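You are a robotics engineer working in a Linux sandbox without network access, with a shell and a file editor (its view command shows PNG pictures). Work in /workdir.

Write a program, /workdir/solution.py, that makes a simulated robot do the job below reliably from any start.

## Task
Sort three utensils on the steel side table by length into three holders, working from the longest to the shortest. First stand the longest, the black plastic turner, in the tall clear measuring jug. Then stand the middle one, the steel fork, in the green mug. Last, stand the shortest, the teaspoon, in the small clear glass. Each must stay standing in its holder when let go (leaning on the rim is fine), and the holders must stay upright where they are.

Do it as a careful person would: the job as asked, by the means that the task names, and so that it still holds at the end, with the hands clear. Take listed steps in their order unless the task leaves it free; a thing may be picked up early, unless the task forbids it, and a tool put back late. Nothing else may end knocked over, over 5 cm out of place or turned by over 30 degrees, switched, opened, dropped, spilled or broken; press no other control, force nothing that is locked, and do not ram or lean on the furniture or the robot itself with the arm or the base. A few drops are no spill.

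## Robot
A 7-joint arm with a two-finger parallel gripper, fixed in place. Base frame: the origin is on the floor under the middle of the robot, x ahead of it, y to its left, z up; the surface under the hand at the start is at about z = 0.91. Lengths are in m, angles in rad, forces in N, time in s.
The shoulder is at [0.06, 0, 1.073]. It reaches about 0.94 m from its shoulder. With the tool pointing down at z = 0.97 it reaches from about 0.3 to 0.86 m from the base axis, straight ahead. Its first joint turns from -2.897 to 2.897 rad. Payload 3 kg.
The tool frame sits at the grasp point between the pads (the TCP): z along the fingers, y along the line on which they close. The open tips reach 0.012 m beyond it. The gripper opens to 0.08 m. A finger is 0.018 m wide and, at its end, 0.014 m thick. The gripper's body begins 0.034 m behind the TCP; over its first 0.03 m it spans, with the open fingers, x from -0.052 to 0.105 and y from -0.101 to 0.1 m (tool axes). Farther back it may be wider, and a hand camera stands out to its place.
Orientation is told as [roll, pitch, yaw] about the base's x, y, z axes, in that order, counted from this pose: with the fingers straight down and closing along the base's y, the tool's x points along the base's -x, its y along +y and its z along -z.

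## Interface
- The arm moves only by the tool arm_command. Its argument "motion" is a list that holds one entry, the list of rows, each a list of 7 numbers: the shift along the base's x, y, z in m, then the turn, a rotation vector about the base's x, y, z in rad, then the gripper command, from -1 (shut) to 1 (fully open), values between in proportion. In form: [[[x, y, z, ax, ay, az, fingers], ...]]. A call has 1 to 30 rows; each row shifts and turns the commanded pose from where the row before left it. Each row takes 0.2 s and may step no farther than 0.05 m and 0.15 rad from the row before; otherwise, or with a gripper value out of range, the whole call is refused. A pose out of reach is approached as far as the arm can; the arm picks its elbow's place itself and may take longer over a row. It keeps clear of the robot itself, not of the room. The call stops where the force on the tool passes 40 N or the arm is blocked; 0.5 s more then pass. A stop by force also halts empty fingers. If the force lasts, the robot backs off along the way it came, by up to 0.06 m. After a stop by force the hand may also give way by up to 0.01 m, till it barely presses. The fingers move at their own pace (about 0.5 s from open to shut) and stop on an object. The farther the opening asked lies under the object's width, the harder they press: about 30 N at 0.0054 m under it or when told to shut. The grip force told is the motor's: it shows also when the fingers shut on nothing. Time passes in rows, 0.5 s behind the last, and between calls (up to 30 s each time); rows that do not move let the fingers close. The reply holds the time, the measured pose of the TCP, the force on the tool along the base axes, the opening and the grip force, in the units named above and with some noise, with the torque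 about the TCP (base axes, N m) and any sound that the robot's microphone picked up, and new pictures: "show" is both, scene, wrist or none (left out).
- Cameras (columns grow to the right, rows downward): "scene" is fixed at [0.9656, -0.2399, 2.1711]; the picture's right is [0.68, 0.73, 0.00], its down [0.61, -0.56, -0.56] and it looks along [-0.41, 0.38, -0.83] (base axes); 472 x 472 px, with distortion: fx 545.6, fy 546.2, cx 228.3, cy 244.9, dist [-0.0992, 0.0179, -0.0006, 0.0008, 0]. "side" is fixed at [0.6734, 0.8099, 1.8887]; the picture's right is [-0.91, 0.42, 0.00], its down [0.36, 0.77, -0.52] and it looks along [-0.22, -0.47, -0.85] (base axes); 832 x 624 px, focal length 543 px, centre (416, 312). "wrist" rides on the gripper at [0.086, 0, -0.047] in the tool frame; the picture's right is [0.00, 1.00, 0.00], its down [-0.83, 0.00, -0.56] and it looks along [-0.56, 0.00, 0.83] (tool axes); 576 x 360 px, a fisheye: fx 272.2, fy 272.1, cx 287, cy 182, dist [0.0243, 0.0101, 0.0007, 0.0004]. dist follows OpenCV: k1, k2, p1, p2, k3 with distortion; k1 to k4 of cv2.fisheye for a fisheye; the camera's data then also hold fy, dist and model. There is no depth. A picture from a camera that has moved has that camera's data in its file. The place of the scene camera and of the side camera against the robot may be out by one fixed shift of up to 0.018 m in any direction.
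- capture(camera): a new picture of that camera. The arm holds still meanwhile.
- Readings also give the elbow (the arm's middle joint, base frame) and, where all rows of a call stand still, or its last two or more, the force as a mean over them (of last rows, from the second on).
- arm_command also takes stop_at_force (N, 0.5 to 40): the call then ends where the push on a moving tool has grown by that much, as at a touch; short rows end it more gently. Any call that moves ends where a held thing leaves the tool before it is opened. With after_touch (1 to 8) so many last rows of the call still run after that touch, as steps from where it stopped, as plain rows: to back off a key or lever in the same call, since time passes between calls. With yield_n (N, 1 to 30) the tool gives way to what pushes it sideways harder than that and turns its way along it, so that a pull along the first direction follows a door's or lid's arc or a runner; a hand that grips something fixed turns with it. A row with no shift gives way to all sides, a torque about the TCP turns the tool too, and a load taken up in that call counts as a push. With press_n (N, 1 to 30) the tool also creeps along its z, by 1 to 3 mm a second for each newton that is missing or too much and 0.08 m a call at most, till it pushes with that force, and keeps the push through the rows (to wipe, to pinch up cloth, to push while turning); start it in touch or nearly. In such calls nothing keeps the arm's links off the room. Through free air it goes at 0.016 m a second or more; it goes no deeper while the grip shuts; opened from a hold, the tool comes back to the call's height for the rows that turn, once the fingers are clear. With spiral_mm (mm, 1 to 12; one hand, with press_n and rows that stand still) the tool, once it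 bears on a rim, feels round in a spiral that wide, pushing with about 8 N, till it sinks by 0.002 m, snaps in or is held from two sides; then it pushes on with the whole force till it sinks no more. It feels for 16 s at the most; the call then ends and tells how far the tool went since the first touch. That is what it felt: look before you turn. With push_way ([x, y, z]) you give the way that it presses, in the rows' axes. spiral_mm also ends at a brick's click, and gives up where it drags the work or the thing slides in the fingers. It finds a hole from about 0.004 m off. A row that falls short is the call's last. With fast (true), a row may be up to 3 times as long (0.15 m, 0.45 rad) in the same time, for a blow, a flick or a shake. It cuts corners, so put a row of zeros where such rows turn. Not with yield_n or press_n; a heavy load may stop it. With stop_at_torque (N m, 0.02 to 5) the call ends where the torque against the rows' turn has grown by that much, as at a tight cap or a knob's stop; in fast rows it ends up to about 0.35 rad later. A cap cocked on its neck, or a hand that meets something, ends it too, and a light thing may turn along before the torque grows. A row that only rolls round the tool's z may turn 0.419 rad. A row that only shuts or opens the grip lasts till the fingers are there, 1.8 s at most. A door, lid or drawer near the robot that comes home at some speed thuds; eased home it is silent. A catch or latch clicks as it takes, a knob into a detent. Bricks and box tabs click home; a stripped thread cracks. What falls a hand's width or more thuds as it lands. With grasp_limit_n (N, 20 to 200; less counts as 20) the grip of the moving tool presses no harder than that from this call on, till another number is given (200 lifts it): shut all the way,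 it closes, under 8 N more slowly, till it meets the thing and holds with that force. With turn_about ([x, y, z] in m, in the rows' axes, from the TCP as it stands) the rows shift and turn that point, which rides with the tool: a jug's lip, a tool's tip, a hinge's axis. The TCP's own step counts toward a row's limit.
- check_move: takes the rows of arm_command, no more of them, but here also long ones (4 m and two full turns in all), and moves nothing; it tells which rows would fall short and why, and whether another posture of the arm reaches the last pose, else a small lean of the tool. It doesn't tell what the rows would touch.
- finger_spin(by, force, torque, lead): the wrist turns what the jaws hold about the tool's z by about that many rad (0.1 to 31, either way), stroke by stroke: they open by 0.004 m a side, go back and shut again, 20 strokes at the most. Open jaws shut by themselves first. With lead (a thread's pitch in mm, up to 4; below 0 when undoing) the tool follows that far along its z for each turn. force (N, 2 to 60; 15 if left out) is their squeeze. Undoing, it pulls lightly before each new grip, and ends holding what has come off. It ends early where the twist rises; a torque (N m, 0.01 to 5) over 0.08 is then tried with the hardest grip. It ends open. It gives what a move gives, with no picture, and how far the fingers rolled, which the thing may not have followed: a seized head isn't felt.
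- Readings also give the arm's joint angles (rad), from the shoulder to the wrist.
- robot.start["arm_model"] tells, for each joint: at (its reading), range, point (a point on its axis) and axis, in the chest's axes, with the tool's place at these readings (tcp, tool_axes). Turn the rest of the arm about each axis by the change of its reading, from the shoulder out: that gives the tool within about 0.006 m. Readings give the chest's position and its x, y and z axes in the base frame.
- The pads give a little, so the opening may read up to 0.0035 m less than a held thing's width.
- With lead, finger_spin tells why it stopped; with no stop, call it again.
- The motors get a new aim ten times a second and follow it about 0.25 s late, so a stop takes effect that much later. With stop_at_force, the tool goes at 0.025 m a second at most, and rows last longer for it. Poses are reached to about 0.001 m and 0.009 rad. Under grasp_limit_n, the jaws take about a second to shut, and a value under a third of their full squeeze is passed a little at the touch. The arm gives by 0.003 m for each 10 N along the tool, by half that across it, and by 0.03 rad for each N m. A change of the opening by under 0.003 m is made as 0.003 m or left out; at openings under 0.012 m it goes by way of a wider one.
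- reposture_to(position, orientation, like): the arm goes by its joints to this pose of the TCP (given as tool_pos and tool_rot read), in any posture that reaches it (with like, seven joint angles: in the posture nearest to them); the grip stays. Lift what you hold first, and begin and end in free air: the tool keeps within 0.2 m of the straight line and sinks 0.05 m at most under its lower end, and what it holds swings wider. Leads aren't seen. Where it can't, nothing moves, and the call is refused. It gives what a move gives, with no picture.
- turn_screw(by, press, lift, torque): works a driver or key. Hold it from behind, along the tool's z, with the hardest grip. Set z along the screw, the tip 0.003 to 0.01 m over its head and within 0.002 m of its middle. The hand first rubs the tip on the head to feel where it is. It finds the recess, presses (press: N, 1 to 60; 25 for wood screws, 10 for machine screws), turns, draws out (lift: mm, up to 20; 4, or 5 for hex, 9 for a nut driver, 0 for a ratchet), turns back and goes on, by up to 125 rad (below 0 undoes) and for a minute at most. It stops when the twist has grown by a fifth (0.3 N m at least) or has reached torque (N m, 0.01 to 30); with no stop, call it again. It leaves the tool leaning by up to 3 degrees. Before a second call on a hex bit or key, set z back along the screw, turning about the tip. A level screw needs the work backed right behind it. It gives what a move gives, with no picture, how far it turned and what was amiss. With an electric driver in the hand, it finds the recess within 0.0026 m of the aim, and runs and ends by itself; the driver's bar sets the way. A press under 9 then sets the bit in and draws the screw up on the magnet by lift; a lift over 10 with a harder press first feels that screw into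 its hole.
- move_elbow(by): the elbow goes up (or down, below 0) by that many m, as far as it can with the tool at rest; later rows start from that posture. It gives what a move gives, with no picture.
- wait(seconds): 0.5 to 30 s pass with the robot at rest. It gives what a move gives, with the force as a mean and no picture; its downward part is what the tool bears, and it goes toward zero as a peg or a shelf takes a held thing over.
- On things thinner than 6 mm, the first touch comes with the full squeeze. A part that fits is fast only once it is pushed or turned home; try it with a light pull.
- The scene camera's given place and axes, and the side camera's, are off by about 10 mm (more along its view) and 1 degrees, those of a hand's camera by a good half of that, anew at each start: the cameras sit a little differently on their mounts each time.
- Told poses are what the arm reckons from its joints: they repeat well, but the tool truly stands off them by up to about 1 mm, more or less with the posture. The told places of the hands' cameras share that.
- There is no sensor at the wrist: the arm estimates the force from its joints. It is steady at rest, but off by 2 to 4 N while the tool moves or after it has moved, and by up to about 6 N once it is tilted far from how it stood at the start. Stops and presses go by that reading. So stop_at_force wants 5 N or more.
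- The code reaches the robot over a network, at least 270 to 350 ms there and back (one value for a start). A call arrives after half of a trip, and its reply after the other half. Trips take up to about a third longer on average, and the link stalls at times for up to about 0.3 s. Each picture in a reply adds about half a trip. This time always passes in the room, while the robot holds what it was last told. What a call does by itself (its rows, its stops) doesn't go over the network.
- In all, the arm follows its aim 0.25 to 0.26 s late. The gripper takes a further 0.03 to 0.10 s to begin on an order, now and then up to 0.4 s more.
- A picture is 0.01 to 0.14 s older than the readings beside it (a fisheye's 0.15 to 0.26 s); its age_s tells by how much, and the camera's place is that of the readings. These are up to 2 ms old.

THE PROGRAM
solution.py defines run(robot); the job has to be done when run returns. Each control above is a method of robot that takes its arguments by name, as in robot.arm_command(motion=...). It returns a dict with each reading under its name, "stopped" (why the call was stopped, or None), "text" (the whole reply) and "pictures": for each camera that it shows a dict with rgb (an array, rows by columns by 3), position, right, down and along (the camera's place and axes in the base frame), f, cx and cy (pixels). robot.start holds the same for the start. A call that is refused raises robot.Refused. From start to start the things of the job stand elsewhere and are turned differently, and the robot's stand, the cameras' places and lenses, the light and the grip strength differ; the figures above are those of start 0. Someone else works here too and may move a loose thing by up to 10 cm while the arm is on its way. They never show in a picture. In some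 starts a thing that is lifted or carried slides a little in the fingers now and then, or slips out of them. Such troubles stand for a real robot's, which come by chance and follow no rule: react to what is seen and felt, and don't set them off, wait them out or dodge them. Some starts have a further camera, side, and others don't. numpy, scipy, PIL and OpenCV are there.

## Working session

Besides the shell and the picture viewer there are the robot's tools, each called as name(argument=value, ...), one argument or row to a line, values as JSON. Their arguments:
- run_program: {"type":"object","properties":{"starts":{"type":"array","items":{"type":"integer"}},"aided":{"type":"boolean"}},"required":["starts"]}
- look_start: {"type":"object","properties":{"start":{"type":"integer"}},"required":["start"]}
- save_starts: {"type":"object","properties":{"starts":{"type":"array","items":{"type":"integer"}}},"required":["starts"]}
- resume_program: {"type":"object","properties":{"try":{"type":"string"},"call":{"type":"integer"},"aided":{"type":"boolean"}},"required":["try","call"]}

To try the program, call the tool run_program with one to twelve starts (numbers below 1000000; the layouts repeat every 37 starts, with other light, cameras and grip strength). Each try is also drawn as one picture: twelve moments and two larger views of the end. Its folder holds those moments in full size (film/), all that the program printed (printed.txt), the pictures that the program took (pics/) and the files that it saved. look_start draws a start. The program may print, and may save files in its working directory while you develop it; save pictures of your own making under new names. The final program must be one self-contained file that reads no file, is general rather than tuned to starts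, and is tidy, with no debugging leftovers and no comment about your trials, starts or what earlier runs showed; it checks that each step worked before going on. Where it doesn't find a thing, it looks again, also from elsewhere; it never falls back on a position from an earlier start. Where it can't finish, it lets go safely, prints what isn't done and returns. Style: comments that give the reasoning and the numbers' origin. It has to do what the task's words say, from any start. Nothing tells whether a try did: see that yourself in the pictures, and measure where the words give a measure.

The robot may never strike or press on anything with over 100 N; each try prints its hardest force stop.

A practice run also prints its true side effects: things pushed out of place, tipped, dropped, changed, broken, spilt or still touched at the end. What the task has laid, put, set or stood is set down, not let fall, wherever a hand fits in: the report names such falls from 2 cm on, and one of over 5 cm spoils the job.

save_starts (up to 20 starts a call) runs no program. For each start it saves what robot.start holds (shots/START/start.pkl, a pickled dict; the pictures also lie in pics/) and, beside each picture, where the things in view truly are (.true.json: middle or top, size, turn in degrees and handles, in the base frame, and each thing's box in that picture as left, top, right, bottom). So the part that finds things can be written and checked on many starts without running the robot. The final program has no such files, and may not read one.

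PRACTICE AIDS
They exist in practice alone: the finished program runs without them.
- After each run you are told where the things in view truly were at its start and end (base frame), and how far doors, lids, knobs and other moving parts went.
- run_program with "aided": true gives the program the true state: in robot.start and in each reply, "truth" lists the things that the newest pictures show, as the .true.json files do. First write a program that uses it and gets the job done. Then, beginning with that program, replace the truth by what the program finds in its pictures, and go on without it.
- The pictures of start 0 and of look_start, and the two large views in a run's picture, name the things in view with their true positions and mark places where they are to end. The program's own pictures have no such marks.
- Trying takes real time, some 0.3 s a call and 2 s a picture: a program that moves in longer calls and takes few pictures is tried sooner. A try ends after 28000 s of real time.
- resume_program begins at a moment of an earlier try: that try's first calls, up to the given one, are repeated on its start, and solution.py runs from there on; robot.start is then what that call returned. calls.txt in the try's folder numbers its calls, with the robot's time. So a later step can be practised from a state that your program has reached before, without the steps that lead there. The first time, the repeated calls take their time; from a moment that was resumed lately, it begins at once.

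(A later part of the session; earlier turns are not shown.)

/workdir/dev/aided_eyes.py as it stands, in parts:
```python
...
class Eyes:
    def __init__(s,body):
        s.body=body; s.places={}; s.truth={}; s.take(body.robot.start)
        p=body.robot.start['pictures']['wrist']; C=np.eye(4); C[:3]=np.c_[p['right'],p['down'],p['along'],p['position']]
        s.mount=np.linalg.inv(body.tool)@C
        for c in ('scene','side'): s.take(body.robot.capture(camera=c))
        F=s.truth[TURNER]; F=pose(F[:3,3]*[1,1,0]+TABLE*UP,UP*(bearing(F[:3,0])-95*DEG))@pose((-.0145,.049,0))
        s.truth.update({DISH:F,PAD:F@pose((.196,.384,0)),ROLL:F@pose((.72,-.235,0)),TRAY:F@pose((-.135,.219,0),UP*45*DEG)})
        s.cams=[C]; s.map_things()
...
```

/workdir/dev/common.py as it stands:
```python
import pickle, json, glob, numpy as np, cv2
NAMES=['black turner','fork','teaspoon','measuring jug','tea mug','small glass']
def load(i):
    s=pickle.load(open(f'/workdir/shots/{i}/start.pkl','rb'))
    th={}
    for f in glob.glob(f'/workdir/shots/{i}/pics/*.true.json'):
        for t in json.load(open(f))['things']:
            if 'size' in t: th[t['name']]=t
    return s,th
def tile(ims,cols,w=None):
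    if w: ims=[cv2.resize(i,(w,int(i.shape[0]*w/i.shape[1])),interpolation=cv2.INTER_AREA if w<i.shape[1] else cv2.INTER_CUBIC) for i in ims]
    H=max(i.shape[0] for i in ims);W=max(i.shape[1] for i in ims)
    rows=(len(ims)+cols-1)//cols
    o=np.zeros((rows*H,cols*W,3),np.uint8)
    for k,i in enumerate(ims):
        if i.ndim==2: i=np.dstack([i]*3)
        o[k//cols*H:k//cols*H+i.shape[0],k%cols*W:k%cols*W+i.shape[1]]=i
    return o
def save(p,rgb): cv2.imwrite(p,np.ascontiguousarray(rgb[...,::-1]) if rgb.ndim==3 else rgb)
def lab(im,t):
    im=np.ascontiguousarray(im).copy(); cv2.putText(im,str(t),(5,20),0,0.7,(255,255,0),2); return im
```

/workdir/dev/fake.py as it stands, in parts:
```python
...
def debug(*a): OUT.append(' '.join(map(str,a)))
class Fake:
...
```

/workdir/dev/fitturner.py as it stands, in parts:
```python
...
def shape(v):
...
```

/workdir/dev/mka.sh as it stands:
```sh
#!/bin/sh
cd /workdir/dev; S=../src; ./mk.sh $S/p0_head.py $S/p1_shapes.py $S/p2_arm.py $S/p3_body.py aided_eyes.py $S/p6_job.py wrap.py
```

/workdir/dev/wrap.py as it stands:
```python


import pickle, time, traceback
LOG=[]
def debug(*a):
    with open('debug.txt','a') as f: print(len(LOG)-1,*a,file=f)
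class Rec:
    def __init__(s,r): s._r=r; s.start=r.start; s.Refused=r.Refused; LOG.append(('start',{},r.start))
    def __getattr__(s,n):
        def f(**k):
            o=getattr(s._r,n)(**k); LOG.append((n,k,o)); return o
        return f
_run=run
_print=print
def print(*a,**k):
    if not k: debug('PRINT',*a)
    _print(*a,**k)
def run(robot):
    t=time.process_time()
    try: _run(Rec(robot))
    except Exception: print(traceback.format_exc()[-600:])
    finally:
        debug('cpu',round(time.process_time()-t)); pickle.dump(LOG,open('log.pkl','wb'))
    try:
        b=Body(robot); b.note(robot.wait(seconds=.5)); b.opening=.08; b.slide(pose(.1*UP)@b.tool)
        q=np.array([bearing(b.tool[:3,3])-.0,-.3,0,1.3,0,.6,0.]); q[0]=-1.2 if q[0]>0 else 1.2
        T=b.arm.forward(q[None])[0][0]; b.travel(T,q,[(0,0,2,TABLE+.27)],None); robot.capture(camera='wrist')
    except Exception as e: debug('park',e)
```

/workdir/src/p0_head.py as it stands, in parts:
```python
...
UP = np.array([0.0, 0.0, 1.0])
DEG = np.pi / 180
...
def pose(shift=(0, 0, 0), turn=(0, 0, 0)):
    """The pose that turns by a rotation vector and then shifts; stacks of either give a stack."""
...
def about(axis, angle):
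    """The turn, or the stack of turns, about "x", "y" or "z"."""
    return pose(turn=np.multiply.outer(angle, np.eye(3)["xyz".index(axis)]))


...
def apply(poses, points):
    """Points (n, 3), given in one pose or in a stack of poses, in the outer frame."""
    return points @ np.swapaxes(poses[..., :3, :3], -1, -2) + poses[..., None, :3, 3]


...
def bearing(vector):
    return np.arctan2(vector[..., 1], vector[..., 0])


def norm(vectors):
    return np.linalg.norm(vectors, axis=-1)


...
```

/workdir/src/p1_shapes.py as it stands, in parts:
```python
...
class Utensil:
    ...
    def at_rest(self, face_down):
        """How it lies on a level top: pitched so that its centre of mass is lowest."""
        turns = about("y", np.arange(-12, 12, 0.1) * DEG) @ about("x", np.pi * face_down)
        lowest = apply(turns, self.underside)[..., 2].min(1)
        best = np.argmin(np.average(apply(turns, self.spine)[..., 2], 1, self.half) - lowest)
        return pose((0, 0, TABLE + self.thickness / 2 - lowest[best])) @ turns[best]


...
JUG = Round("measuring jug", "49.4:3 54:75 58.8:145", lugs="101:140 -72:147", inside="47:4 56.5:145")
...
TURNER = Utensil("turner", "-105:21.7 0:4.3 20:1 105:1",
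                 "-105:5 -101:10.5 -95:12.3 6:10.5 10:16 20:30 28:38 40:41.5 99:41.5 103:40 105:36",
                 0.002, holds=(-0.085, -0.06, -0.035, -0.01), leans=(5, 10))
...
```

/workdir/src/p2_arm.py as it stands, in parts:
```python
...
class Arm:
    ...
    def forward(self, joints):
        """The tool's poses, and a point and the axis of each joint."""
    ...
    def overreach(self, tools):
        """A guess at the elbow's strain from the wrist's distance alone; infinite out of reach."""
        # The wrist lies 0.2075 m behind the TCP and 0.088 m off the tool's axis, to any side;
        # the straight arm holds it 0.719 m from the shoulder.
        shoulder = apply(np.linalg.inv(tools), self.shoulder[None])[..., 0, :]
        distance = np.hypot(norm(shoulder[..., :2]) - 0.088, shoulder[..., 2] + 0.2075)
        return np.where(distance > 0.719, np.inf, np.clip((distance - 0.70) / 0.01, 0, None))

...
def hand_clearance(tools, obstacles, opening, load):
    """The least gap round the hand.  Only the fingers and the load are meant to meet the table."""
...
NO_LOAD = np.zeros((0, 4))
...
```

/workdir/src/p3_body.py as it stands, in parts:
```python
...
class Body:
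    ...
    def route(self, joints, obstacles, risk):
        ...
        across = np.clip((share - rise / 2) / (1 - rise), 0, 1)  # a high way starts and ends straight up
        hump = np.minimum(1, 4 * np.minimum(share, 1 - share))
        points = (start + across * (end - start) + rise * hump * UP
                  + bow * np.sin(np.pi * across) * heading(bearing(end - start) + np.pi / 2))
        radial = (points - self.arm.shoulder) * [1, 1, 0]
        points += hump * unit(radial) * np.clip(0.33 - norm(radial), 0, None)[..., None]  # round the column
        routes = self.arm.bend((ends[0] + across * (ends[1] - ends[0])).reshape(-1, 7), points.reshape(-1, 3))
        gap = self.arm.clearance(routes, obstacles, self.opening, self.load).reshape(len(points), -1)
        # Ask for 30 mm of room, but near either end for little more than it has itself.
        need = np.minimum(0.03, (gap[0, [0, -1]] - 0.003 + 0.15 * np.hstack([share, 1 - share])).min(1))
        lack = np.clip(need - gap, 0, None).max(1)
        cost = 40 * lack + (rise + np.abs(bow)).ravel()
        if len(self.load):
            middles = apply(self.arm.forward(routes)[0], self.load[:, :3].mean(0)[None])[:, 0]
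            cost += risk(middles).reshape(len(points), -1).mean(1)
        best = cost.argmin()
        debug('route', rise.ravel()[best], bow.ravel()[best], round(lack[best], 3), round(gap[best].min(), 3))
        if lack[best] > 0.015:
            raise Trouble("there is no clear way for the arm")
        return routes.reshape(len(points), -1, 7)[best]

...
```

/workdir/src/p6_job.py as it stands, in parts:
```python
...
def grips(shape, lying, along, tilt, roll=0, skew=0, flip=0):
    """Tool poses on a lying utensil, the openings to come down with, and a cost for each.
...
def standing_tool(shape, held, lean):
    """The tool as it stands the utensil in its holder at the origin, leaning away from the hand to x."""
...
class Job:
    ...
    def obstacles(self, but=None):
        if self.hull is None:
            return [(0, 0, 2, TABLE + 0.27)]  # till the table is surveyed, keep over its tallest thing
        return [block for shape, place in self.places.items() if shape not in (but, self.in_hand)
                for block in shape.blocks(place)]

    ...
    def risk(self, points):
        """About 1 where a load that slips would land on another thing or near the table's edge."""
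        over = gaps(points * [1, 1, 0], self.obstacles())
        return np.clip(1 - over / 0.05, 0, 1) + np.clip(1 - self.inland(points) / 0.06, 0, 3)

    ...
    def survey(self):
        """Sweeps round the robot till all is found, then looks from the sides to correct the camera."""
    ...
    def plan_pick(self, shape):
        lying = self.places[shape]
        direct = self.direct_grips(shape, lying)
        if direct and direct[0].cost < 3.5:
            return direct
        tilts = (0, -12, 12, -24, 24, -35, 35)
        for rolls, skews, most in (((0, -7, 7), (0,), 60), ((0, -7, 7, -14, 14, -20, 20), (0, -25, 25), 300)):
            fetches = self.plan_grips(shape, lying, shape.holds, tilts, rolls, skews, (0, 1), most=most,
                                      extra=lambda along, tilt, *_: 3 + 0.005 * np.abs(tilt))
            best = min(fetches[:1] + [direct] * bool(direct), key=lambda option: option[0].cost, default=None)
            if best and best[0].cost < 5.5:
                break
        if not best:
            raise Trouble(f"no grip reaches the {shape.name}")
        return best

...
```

```bash
cd /workdir/src; python - <<'E'
s=open('p3_body.py').read()
a=s.index("        # Ask for 30 mm of room"); b=s.index("        best = cost.argmin()")
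s=s[:a]+'''        tools = self.arm.forward(routes)[0].reshape(len(points), -1, 4, 4)
        # Ask for 30 mm of room, but near either end for little more than it has itself.
        need = (gap[0, [0, -1]] - 0.003 + 0.12 * norm(tools[..., None, :3, 3] - [start, end])).min(-1)
        lack = np.clip(np.minimum(need, 0.03) - gap, 0, None).max(1)
        lengths = norm(np.diff(tools[..., :3, 3], axis=1))
        if len(self.load):
            lengths *= 1 + 2 * risk(apply(tools[:, 1:], self.load[:, :3].mean(0)[None])[..., 0, :])
        cost = 60 * lack + lengths.sum(1)
'''+s[b:]
open('p3_body.py','w').write(s)
s=open('p6_job.py').read()
s=s.replace("3 + 0.005 * np.abs(tilt))","3 + 0.005 * np.abs(tilt) + 10 * np.abs(along - shape.holds[0]))")
open('p6_job.py','w').write(s)
E
cd ../dev; ./mka.sh; export OMP_NUM_THREADS=1; python fake.py $(seq 0 2 36) > f0.txt 2>&1 & python fake.py $(seq 1 2 35) > f1.txt 2>&1; wait; sort -n f0.txt f1.txt
```

```text
0 103 18  |tu 4.02 L1.51 |tu 0.49 S0.54 |fo 3.49 L1.01 |fo 0.25 S0.34 |te 0.85 S1.01 
fork: the fork is not where it was
1 109 17  |tu 4.29 L1.57 |tu 0.57 S0.47 |fo 1.33 S1.03 |te 4.18 L1.5 |te 0.33 S1.02 
2 104 14  |tu 3.46 S0.3 |fo 4.79 S0.12 |te 3.41 L1.18 |te 0.51 S1.2 
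3 121 23  |tu 4.05 L1.07 |tu 0.41 S0.47 |fo 0.97 S0.33 |te 5.75 L1.76 |te 0.46 |te 0.18 S1.1 
4 83 8  |tu 2.97 S0.32 |fo 0.62 S0.32 |te 1.38 S1.0 
5 114 21  |tu 4.96 L1.43 |tu 0.47 S0.48 |fo 0.48 S0.34 |te 3.57 L1.39 |te 0.51 S1.01 
6 107 13  |tu 3.97 L2.29 |tu 0.76 S0.5 |fo 1.03 S1.74 |te 1.44 S1.01 
7 114 22  |tu 4.05 L1.52 |tu 0.54 S0.5 |fo 0.49 S0.33 |te 4.8 L0.89 |te 0.22 S1.04 
8 88 12  |tu 2.82 S0.35 |fo 0.56 S0.36 |te 0.91 S1.01 
9 94 13  |tu 3.01 S0.31 |fo 0.51 S0.35 |te 3.62 L0.97 |te 0.29 S1.02 
10 132 23  |tu 4.25 L1.53 |tu 0.52 S0.47 |fo 3.9 L0.75 |fo 0.3 S0.34 |te 3.58 L1.42 |te 0.53 S1.04 
11 105 19  |tu 4.5 L1.7 |tu 0.57 S0.64 |fo 0.46 S0.33 |te 4.13 L0.95 |te 0.4 S1.05 
12 113 18  |tu 4.51 L1.21 |tu 0.53 S0.86 |fo 1.73 S1.32 |te 3.93 L0.82 |te 0.53 S1.06 
13 93 11  |tu 2.78 S0.3 |fo 1.62 S0.34 |te 3.96 S1.36 
14 128 18  |tu 5.0 L1.13 |tu 0.45 S0.5 |fo 4.55 L1.39 |fo 0.26 S0.48 |te 4.78 L1.49 |te 0.61 S1.09 
15 103 13  |tu 4.02 L1.8 |tu 0.4 S0.49 |fo 3.77 L0.78 |fo 0.47 S0.33 |te 0.53 S1.15 
16 95 12  |tu 3.55 S0.31 |fo 1.16 S0.31 |te 3.87 L0.62 |te 0.37 S1.03 
17 107 16  |tu 4.95 L1.3 |tu 0.57 S0.48 |fo 4.23 L0.76 |fo 0.28 S0.34 |te 1.83 S0.97 
18 112 19  |tu 4.03 L1.77 |tu 0.54 S0.47 |fo 1.53 S0.4 |te 6.96 L1.26 |te 0.62 S1.15 
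19 102 12  |tu 4.01 L1.89 |tu 0.64 S0.56 |fo 1.2 S0.32 |te 0.82 S1.11 
20 103 12  |tu 4.31 L2.05 |tu 0.84 S0.62 |fo 0.66 S0.35 |te 0.99 S1.0 
21 87 11  |tu 2.74 S0.61 |fo 1.18 S0.36 |te 2.35 S1.86 
22 76 11  |tu 3.43 S0.3 |fo 0.25 S0.42 |te 2.19 S1.03 
23 109 15  |tu 4.93 L1.76 |tu 0.86 S0.5 |fo 0.37 S0.46 |te 3.54 L1.15 |te 0.62 S1.12 
24 88 10  |tu 2.97 S0.28 |fo 0.48 S0.34 |te 2.12 S0.98 
25 109 16  |tu 4.05 L2.1 |tu 3.09 L0.85 |tu 3.0 L0.85 |tu 3.0 L0.85 |tu 3.0 L0.85 |tu 3.0 L0.85 |tu 3.0 L0.85 |tu 3.0 L0.85 FAIL gave up
26 104 11  |tu 4.0 L1.69 |tu 0.61 S0.49 |fo 1.38 S0.33 |te 1.52 S1.04 
27 101 15  |tu 2.85 S0.29 |fo 1.02 S0.44 |te 5.87 L0.99 |te 0.23 S1.11 
28 80 9  |tu 3.43 S0.36 |fo 2.34 S1.38 |te 0.4 S1.0 
29 100 15  |tu 4.29 L1.35 |tu 0.5 S0.5 |fo 3.04 S1.28 |te 1.73 S1.17 
30 88 12  |tu 3.5 S0.32 |fo 1.73 S1.02 |te 5.07 S1.14 
31 87 10  noview |tu 3.52 S0.37 |fo 0.88 S0.39 |te 0.31 S1.09 
32 138 20  |tu 4.34 L1.83 |tu 0.46 S0.52 |fo 4.8 L0.82 |fo 0.42 |fo 0.92 S0.33 |te 4.14 L1.58 |te 0.58 S1.1 
33 98 16  |tu 4.55 L1.15 |tu 0.45 S0.52 |fo 1.09 S0.64 |te 1.85 S1.03 
34 116 19  |tu 4.26 L1.88 |tu 0.39 S0.66 |fo 0.62 S0.33 |te 3.46 L1.01 |te 0.51 S1.03 
35 86 11  |tu 3.0 S0.31 |fo 2.56 S1.57 |te 0.7 S1.04 
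36 89 12  |tu 2.77 S0.29 |fo 1.18 S0.35 |te 0.87 S1.09 
```

```bash
cd /workdir/dev; cat > t25.py <<'E'
import sys; sys.argv=['']
exec(open('fake.py').read())
f=Fake(25); job=Job(f); job.survey()
for s,P in job.places.items(): print(s.name,P[:3,3].round(3),round(bearing(P[:3,0])/DEG),norm(P[:2,3]-[.06,0]).round(3))
sh=TURNER; lying=sh.at_rest(False); holder=JUG
for tilt in (35,27,18,9):
  T=grips(sh,lying,np.array([-.085]),tilt)[0][0]; held=np.linalg.inv(T)@lying
  for lean in (0,5,10):
    sides=np.arange(0,360,15)*DEG; rises=np.outer([0,.5,1],(holder.top-holder.inside[1,0]+.02)*UP)
    moves=pose(job.places[holder][:3,3]+rises)@(about('z',sides)@standing_tool(sh,held,lean))[:,None]
    g=hand_clearance(moves,job.obstacles(sh),.03,NO_LOAD).min(1); o=job.body.arm.overreach(moves).max(1)
    print(tilt,lean,[(k*15,round(1e3*g[k]),round(o[k],1).item()) for k in range(24) if o[k]<9])
E
python t25.py
```

```text
measuring jug [0.852 0.133 0.91 ] 3 0.803
green mug [0.497 0.276 0.91 ] -149 0.517
paper roll [0.892 0.172 0.91 ] 0 0.849
turner [0.186 0.358 0.92 ] 95 0.38
fork [0.518 0.548 0.91 ] -116 0.714
teaspoon [0.682 0.459 0.91 ] -117 0.773
small glass [0.39  0.415 0.91 ] 146 0.53
dish [0.172 0.407 0.91 ] 0 0.422
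ham tray [0.037 0.626 0.91 ] 45 0.626
greasing pad [0.368 0.791 0.91 ] 0 0.849
35 0 [(0, -30, 0.0), (15, -24, 0.0), (30, -19, 0.0), (45, -14, 0.0), (60, -19, 0.0), (315, -39, 0.5), (330, -37, 0.0), (345, -34, 0.0)]
35 5 [(0, -43, 0.0), (15, -40, 0.0), (30, -34, 0.0), (45, -28, 0.0), (60, -34, 1.4), (330, -39, 0.0), (345, -43, 0.0)]
35 10 [(0, -52, 0.0), (15, -52, 0.0), (30, -49, 0.5), (45, -41, 1.6), (345, -45, 0.7)]
27 0 [(0, -30, 0.0), (15, -25, 0.0), (30, -19, 0.0), (45, -14, 0.0), (60, -19, 0.0), (75, -25, 1.9), (315, -41, 0.0), (330, -37, 0.0), (345, -34, 0.0)]
27 5 [(0, -43, 0.0), (15, -40, 0.0), (30, -34, 0.0), (45, -28, 0.0), (60, -35, 0.0), (315, -40, 0.5), (330, -40, 0.0), (345, -43, 0.0)]
27 10 [(0, -52, 0.0), (15, -52, 0.0), (30, -50, 0.0), (45, -41, 0.0), (60, -51, 1.5), (330, -41, 0.0), (345, -45, 0.0)]
18 0 [(0, -30, 0.0), (15, -25, 0.0), (30, -19, 0.0), (45, -14, 0.0), (60, -20, 0.0), (75, -25, 0.5), (300, -44, 1.8), (315, -43, 0.0), (330, -37, 0.0), (345, -34, 0.0)]
18 5 [(0, -44, 0.0), (15, -40, 0.0), (30, -34, 0.0), (45, -28, 0.0), (60, -35, 0.0), (75, -41, 1.5), (315, -43, 0.0), (330, -43, 0.0), (345, -43, 0.0)]
18 10 [(0, -52, 0.0), (15, -52, 0.0), (30, -50, 0.0), (45, -41, 0.0), (60, -51, 0.0), (315, -44, 0.4), (330, -44, 0.0), (345, -45, 0.0)]
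9 0 [(0, -30, 0.0), (15, -25, 0.0), (30, -19, 0.0), (45, -14, 0.0), (60, -20, 0.0), (75, -26, 0.0), (300, -47, 0.7), (315, -42, 0.0), (330, -37, 0.0), (345, -35, 0.0)]
9 5 [(0, -44, 0.0), (15, -40, 0.0), (30, -34, 0.0), (45, -28, 0.0), (60, -35, 0.0), (75, -41, 0.3), (300, -46, 1.4), (315, -46, 0.0), (330, -45, 0.0), (345, -43, 0.0)]
9 10 [(0, -51, 0.0), (15, -51, 0.0), (30, -50, 0.0), (45, -41, 0.0), (60, -51, 0.0), (75, -51, 1.2), (315, -45, 0.0), (330, -46, 0.0), (345, -46, 0.0)]
```

```bash
cd /workdir/dev; python - <<'E'
from common import *
save('a.png',tile([lab(load(i)[0]['pictures'][c]['rgb'],i) for i in (25,15) for c in ('side','scene')],2,700))
E
```

```text
(no output)
```

View /workdir/dev/a.png

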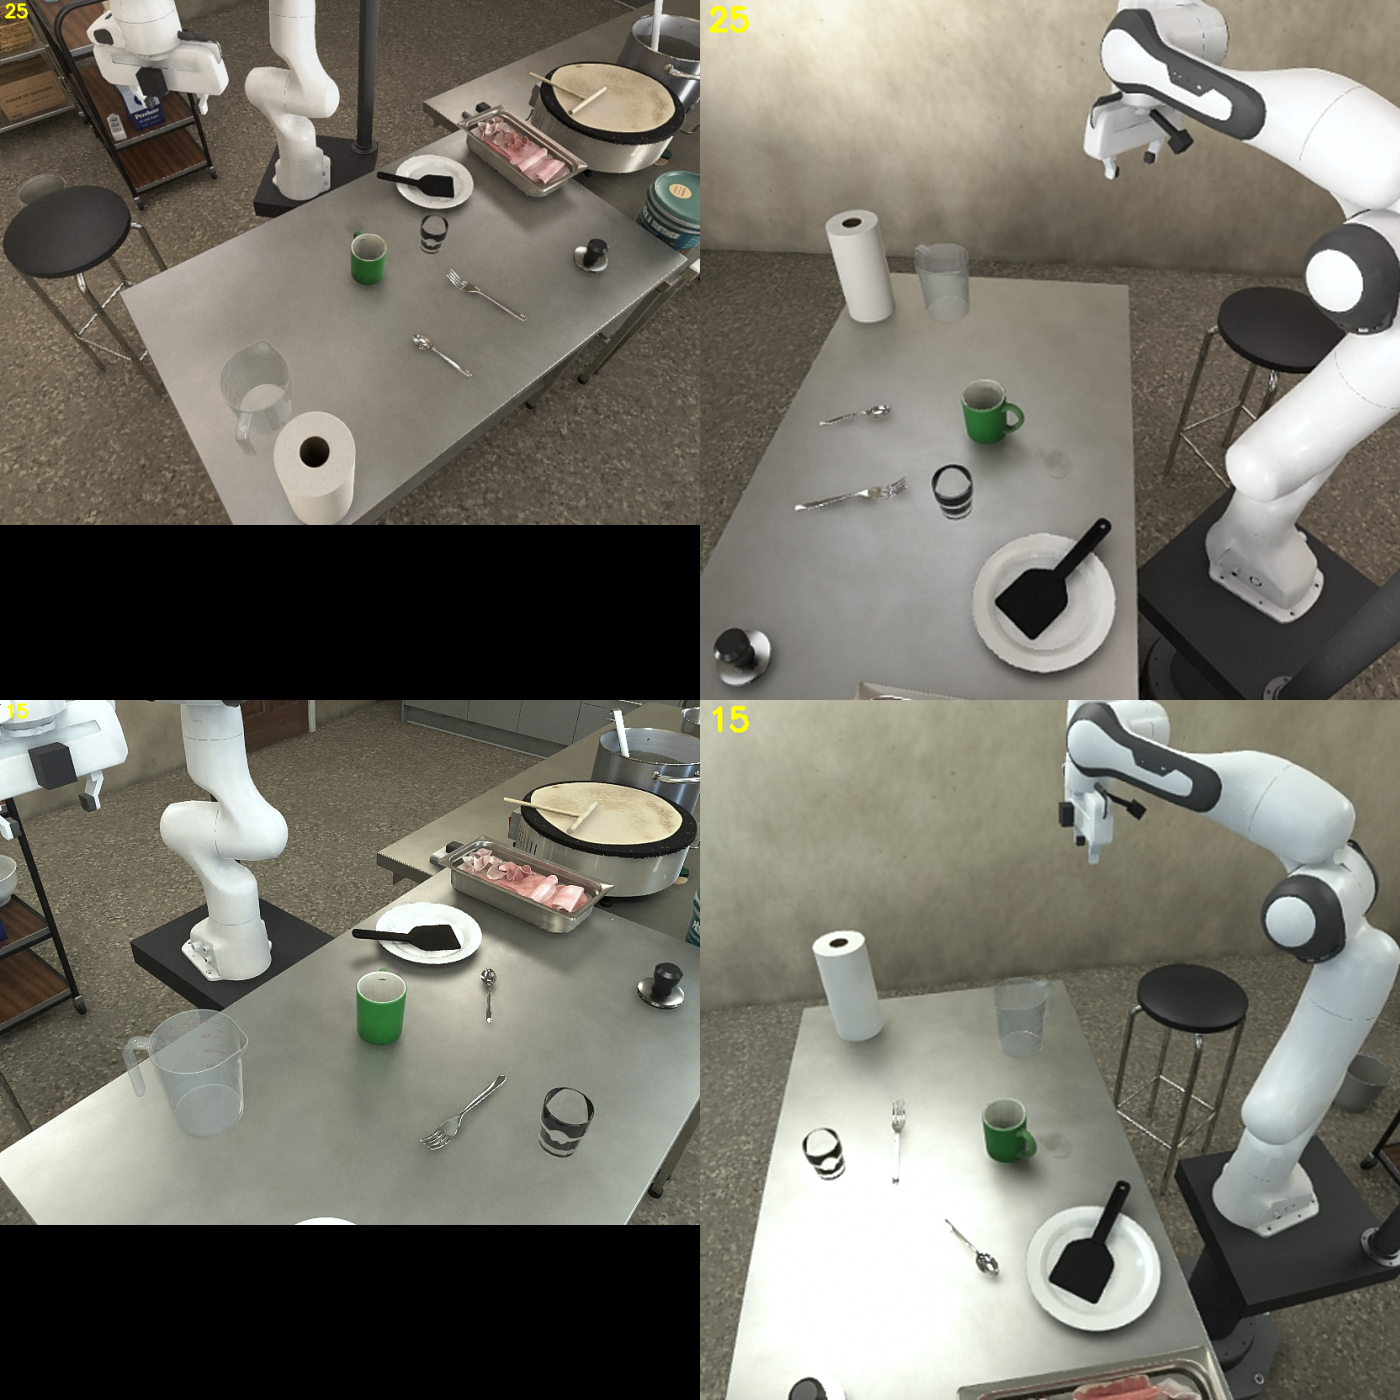

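```bash
cd /workdir/dev; sed -i 's/pose((.72,-.235,0))/pose((.793,-.242,0))/' aided_eyes.py; ./mka.sh; OMP_NUM_THREADS=1 python fake.py 25
cat > dbg.sh <<'E'
#!/bin/bash
for d in /workdir/runs/$1; do echo "== $(basename $d)"; sed 's/stopped in row \([0-9]*\): the force on the tool changed.*got/T\1/; s/\[\[.*\]\]//; s/teaspoon/sp/g; s/turner/tu/g; s/  */ /g; s/None //' $d/debug.txt | awk '$2!="route" || $5>0.003' | cut -c1-${2:-110} | tr '\n' ';'; echo; done
E
chmod +x dbg.sh
```

```text
25 118 13  |tu 4.05 L2.1 |tu 0.56 S0.71 |fo 1.57 S1.4 |te 5.09 L1.88 |te 0.51 S1.05 
```

run_program(
  starts=[2,4,5,7,10,14,15,18],
  aided=true,
)

```text
start 2: the program ran to its end; ended at 99 s after 70 calls; force stops 0; side effects: none; picture: runs/009_start2/film.png
truly, at the start (base frame, m): black turner middle [0.222, 0.394, 0.932], turned -85.0 degrees; measuring jug middle [0.548, 0.058, 0.982], turned -127.0 degrees; fork middle [0.525, 0.401, 0.921], turned 135.0 degrees; tea mug middle [0.446, 0.337, 0.957], turned -22.0 degrees; teaspoon middle [0.709, 0.426, 0.917], turned -166.0 degrees; small glass middle [0.639, 0.649, 0.95], turned -6.0 degrees
truly, at the end (base frame, m): black turner middle [0.377, 0.43, 0.925], turned -137.0 degrees; measuring jug middle [0.548, 0.058, 0.982], turned -127.0 degrees; fork middle [0.522, 0.397, 0.921], turned 130.0 degrees; tea mug middle [0.446, 0.337, 0.957], turned -22.0 degrees; teaspoon middle [0.709, 0.426, 0.917], turned -166.0 degrees; small glass middle [0.639, 0.649, 0.95], turned -6.0 degrees
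turner: the arm refused a move: it found no way there; nothing moved
0.22, 0.29], [40, 55],
                        np.arange(0, 360, 20), sides=(-22, 22), then=plan.tools[-1])
  File "solution.py", line 639, in look_at
    self.arrive(plans[0])
    ~~~~~~~~~~~^^^^^^^^^^
  File "solution.py", line 609, in arrive
    self.body.travel(plan.tools[-1], plan.joints[-1], self.obstacles(), self.risk)
    ~~~~~~~~~~~~~~~~^^^^^^^^^^^^^^^^^^^^^^^^^^^^^^^^^^^^^^^^^^^^^^^^^^^^^^^^^^^^^^
  File "solution.py", line 472, in travel
    raise Trouble(f"the arm refused a move: {refusal}") from None
<run_path>.Trouble: the arm refused a move: it found no way there; nothing moved

start 4: the program ran to its end; ended at 96 s after 68 calls; force stops 0; side effects: none; picture: runs/009_start4/film.png
truly, at the start (base frame, m): black turner middle [0.186, 0.429, 0.932], turned -85.0 degrees; measuring jug middle [0.7, 0.18, 0.982], turned 104.0 degrees; fork middle [0.474, 0.388, 0.921], turned -48.0 degrees; tea mug middle [0.397, 0.233, 0.957], turned 155.0 degrees; teaspoon middle [0.566, 0.46, 0.917], turned -180.0 degrees; small glass middle [0.302, 0.665, 0.95], turned -94.0 degrees; cured ham slice middle [-0.027, 0.601, 0.958], its own corners [[-0.002, 0.604, 0.951], [-0.035, 0.624, 0.951], [-0.042, 0.607, 0.973], [-0.018, 0.593, 0.972]], 38% lying open; cured ham slice middle [0.052, 0.638, 0.953], its own corners [[0.07, 0.678, 0.953], [0.01, 0.621, 0.951], [0.033, 0.594, 0.957], [0.095, 0.654, 0.955]], 64% lying open; cured ham slice middle [-0.032, 0.628, 0.96], its own corners [[0.0, 0.616, 0.966], [-0.044, 0.652, 0.968], [-0.064, 0.617, 0.958], [-0.037, 0.608, 0.975]], 54% lying open; white dish middle [0.172, 0.478, 0.921], turned 135.0 degrees; cured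 ham slice middle [-0.033, 0.631, 0.95], its own corners [[0.027, 0.62, 0.95], [-0.053, 0.693, 0.95], [-0.089, 0.634, 0.95], [-0.024, 0.573, 0.95]], 100% lying open; cured ham slice middle [-0.013, 0.661, 0.956], its own corners [[0.023, 0.647, 0.954], [-0.015, 0.683, 0.966], [-0.046, 0.663, 0.953], [-0.015, 0.653, 0.968]], 37% lying open; ham slice middle [0.009, 0.683, 0.961], its own corners [[0.026, 0.686, 0.976], [0.002, 0.709, 0.964], [-0.014, 0.664, 0.966], [0.021, 0.667, 0.969]], 46% lying open; cured ham slice middle [-0.064, 0.635, 0.957], its own corners [[-0.042, 0.648, 0.955], [-0.063, 0.653, 0.972], [-0.076, 0.61, 0.964], [-0.054, 0.619, 0.951]], 31% lying open; ham slice middle [0.012, 0.704, 0.959], its own corners [[0.025, 0.691, 0.981], [0.003, 0.708, 0.974], [-0.017, 0.692, 0.954], [0.032, 0.68, 0.957]], 35% lying open; ham slice middle [0.037, 0.698, 0.95], its own corners [[0.097, 0.681, 0.95], [0.031, 0.755, 0.95], [-0.02, 0.719, 0.95], [0.042, 0.639, 0.95]], 100% lying open
truly, at the end (base frame, m): black turner middle [0.332, 0.379, 0.923], turned -152.0 degrees; measuring jug middle [0.7, 0.18, 0.982], turned 104.0 degrees; fork middle [0.476, 0.389, 0.921], turned -50.0 degrees; tea mug middle [0.397, 0.233, 0.957], turned 155.0 degrees; teaspoon middle [0.566, 0.46, 0.917], turned -180.0 degrees; small glass middle [0.302, 0.665, 0.95], turned -94.0 degrees
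turner: the arm refused a move: it found no way there; nothing moved
0.22, 0.29], [40, 55],
                        np.arange(0, 360, 20), sides=(-22, 22), then=plan.tools[-1])
  File "solution.py", line 639, in look_at
    self.arrive(plans[0])
    ~~~~~~~~~~~^^^^^^^^^^
  File "solution.py", line 609, in arrive
    self.body.travel(plan.tools[-1], plan.joints[-1], self.obstacles(), self.risk)
    ~~~~~~~~~~~~~~~~^^^^^^^^^^^^^^^^^^^^^^^^^^^^^^^^^^^^^^^^^^^^^^^^^^^^^^^^^^^^^^
  File "solution.py", line 472, in travel
    raise Trouble(f"the arm refused a move: {refusal}") from None
<run_path>.Trouble: the arm refused a move: it found no way there; nothing moved

start 5: the program ran to its end; ended at 302 s after 200 calls; force stops 0; side effects: none; picture: runs/009_start5/film.png
truly, at the start (base frame, m): black turner middle [0.186, 0.288, 0.932], turned -85.0 degrees; measuring jug middle [0.579, -0.139, 0.982], turned -82.0 degrees; fork middle [0.699, 0.047, 0.921], turned -33.0 degrees; tea mug middle [0.43, 0.182, 0.957], turned 102.0 degrees; teaspoon middle [0.655, 0.537, 0.917], turned -139.0 degrees; small glass middle [0.68, 0.252, 0.95], turned -84.0 degrees; white dish middle [0.172, 0.337, 0.921], turned 135.0 degrees
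truly, at the end (base frame, m): black turner middle [0.594, -0.141, 1.009], turned -45.0 degrees; measuring jug middle [0.579, -0.139, 0.982], turned -82.0 degrees; fork middle [0.42, 0.187, 0.998], turned -61.0 degrees; tea mug middle [0.43, 0.182, 0.957], turned 102.0 degrees; teaspoon middle [0.667, 0.264, 0.976], turned -42.0 degrees; small glass middle [0.68, 0.252, 0.95], turned -84.0 degrees
turner: the utensil slipped out of the fingers

start 7: the program ran to its end; ended at 251 s after 172 calls; force stops 0; side effects: none; picture: runs/009_start7/film.png
truly, at the start (base frame, m): black turner middle [0.186, 0.358, 0.932], turned -85.0 degrees; measuring jug middle [0.493, 0.182, 0.982], turned -168.0 degrees; fork middle [0.783, 0.124, 0.921], turned 76.0 degrees; tea mug middle [0.656, 0.335, 0.957], turned -135.0 degrees; teaspoon middle [0.697, 0.564, 0.917], turned 117.0 degrees; small glass middle [0.33, 0.53, 0.95], turned 116.0 degrees
truly, at the end (base frame, m): black turner middle [0.526, 0.169, 1.009], turned -43.0 degrees; measuring jug middle [0.494, 0.182, 0.982], turned -167.0 degrees; fork middle [0.694, 0.34, 0.998], turned 164.0 degrees; tea mug middle [0.656, 0.334, 0.957], turned -135.0 degrees; teaspoon middle [0.313, 0.534, 0.976], turned -16.0 degrees; small glass middle [0.33, 0.53, 0.95], turned 116.0 degrees
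teaspoon: the teaspoon is not where it was

start 10: the program ran to its end; ended at 272 s after 178 calls; force stops 0; side effects: none; picture: runs/009_start10/film.png
truly, at the start (base frame, m): black turner middle [0.116, 0.358, 0.932], turned -85.0 degrees; measuring jug middle [0.618, 0.115, 0.982], turned 120.0 degrees; fork middle [0.745, 0.439, 0.921], turned 137.0 degrees; tea mug middle [0.256, 0.182, 0.957], turned -177.0 degrees; teaspoon middle [0.438, 0.727, 0.917], turned -124.0 degrees; small glass middle [0.414, 0.337, 0.95], turned 85.0 degrees; cured ham slice middle [-0.019, 0.567, 0.953], its own corners [[-0.001, 0.608, 0.953], [-0.06, 0.55, 0.951], [-0.038, 0.523, 0.957], [0.024, 0.583, 0.955]], 64% lying open; ham slice middle [0.008, 0.659, 0.958], its own corners [[0.049, 0.637, 0.952], [-0.025, 0.693, 0.95], [-0.028, 0.688, 0.953], [0.057, 0.633, 0.955]], 28% lying open; ham slice middle [-0.062, 0.612, 0.961], its own corners [[-0.045, 0.615, 0.976], [-0.069, 0.639, 0.964], [-0.085, 0.594, 0.966], [-0.05, 0.596, 0.969]], 46% lying open; ham slice middle [-0.034, 0.627, 0.95], its own corners [[0.026, 0.61, 0.95], [-0.04, 0.684, 0.95], [-0.091, 0.649, 0.95], [-0.029, 0.568, 0.95]], 100% lying open; ham slice middle [0.043, 0.706, 0.956], its own corners [[0.079, 0.69, 0.956], [0.013, 0.737, 0.954], [-0.004, 0.713, 0.958], [0.055, 0.665, 0.953]], 30% lying open; ham slice middle [0.036, 0.691, 0.95], its own corners [[0.093, 0.687, 0.95], [0.03, 0.748, 0.95], [-0.024, 0.714, 0.95], [0.046, 0.633, 0.95]], 100% lying open; white dish middle [0.101, 0.407, 0.921], turned 135.0 degrees; ham slice middle [-0.059, 0.633, 0.959], its own corners [[-0.046, 0.621, 0.981], [-0.067, 0.637, 0.974], [-0.087, 0.621, 0.954], [-0.039, 0.609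, 0.957]], 35% lying open; drain shelf middle [-0.033, 0.626, 0.931], turned 133.0 degrees; cured ham slice middle [-0.098, 0.53, 0.958], its own corners [[-0.073, 0.533, 0.951], [-0.106, 0.554, 0.951], [-0.113, 0.536, 0.973], [-0.089, 0.523, 0.972]], 38% lying open
truly, at the end (base frame, m): black turner middle [0.649, 0.091, 1.009], turned -24.0 degrees; measuring jug middle [0.619, 0.115, 0.982], turned 120.0 degrees; fork middle [0.248, 0.182, 0.998], turned -3.0 degrees; tea mug middle [0.257, 0.182, 0.957], turned -177.0 degrees; teaspoon middle [0.396, 0.336, 0.975], turned 4.0 degrees; small glass middle [0.413, 0.337, 0.95], turned 85.0 degrees
truly, parts that move: pail handle turns from 0 (shut) to 190 (open) degrees: -0 at the start, -0 to -0 on the way, -0 at the end

start 14: the program ran to its end; ended at 242 s after 161 calls; force stops 1, the hardest at 40 N; side effects: none; picture: runs/009_start14/film.png
truly, at the start (base frame, m): black turner middle [0.186, 0.288, 0.932], turned -85.0 degrees; measuring jug middle [0.668, -0.009, 0.982], turned 103.0 degrees; fork middle [0.78, 0.134, 0.921], turned 167.0 degrees; tea mug middle [0.509, 0.396, 0.957], turned 63.0 degrees; teaspoon middle [0.628, 0.554, 0.917], turned 123.0 degrees; small glass middle [0.681, 0.405, 0.95], turned -102.0 degrees
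truly, at the end (base frame, m): black turner middle [0.694, -0.031, 1.009], turned -20.0 degrees; measuring jug middle [0.669, -0.009, 0.982], turned 103.0 degrees; fork middle [0.475, 0.386, 0.997], turned -14.0 degrees; tea mug middle [0.509, 0.396, 0.957], turned 63.0 degrees; teaspoon middle [0.676, 0.423, 0.975], turned -73.0 degrees; small glass middle [0.681, 0.405, 0.95], turned -102.0 degrees

start 15: the program ran to its end; ended at 265 s after 170 calls; force stops 0; side effects: none; picture: runs/009_start15/film.png
truly, at the start (base frame, m): black turner middle [0.435, 0.122, 0.932], turned -129.0 degrees; measuring jug middle [0.466, -0.405, 0.982], turned -142.0 degrees; fork middle [0.759, -0.149, 0.921], turned -93.0 degrees; tea mug middle [0.545, -0.086, 0.957], turned 126.0 degrees; teaspoon middle [0.645, 0.094, 0.917], turned 123.0 degrees; small glass middle [0.881, -0.108, 0.95], turned -167.0 degrees
truly, at the end (base frame, m): black turner middle [0.47, -0.418, 1.009], turned -107.0 degrees; measuring jug middle [0.466, -0.405, 0.982], turned -142.0 degrees; fork middle [0.537, -0.082, 0.998], turned -43.0 degrees; tea mug middle [0.545, -0.086, 0.957], turned 126.0 degrees; teaspoon middle [0.899, -0.109, 0.975], turned 178.0 degrees; small glass middle [0.881, -0.108, 0.95], turned -167.0 degrees

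start 18: the program ran to its end; ended at 255 s after 161 calls; force stops 1, the hardest at 40 N; side effects: none; picture: runs/009_start18/film.png
truly, at the start (base frame, m): black turner middle [0.186, 0.358, 0.932], turned -85.0 degrees; measuring jug middle [0.642, -0.027, 0.982], turned 20.0 degrees; fork middle [0.542, 0.235, 0.921], turned 30.0 degrees; tea mug middle [0.437, 0.41, 0.957], turned 87.0 degrees; teaspoon middle [0.45, 0.762, 0.917], turned 41.0 degrees; small glass middle [0.721, 0.534, 0.95], turned -57.0 degrees
truly, at the end (base frame, m): black turner middle [0.645, -0.049, 1.009], turned -43.0 degrees; measuring jug middle [0.642, -0.027, 0.982], turned 20.0 degrees; fork middle [0.438, 0.419, 0.998], turned -91.0 degrees; tea mug middle [0.437, 0.41, 0.957], turned 87.0 degrees; teaspoon middle [0.732, 0.548, 0.975], turned -127.0 degrees; small glass middle [0.721, 0.534, 0.95], turned -57.0 degrees
truly, parts that move: pail handle turns from 0 (shut) to 190 (open) degrees: -0 at the start, -0 to -0 on the way, -0 at the end
teaspoon: the teaspoon is not where it was
```

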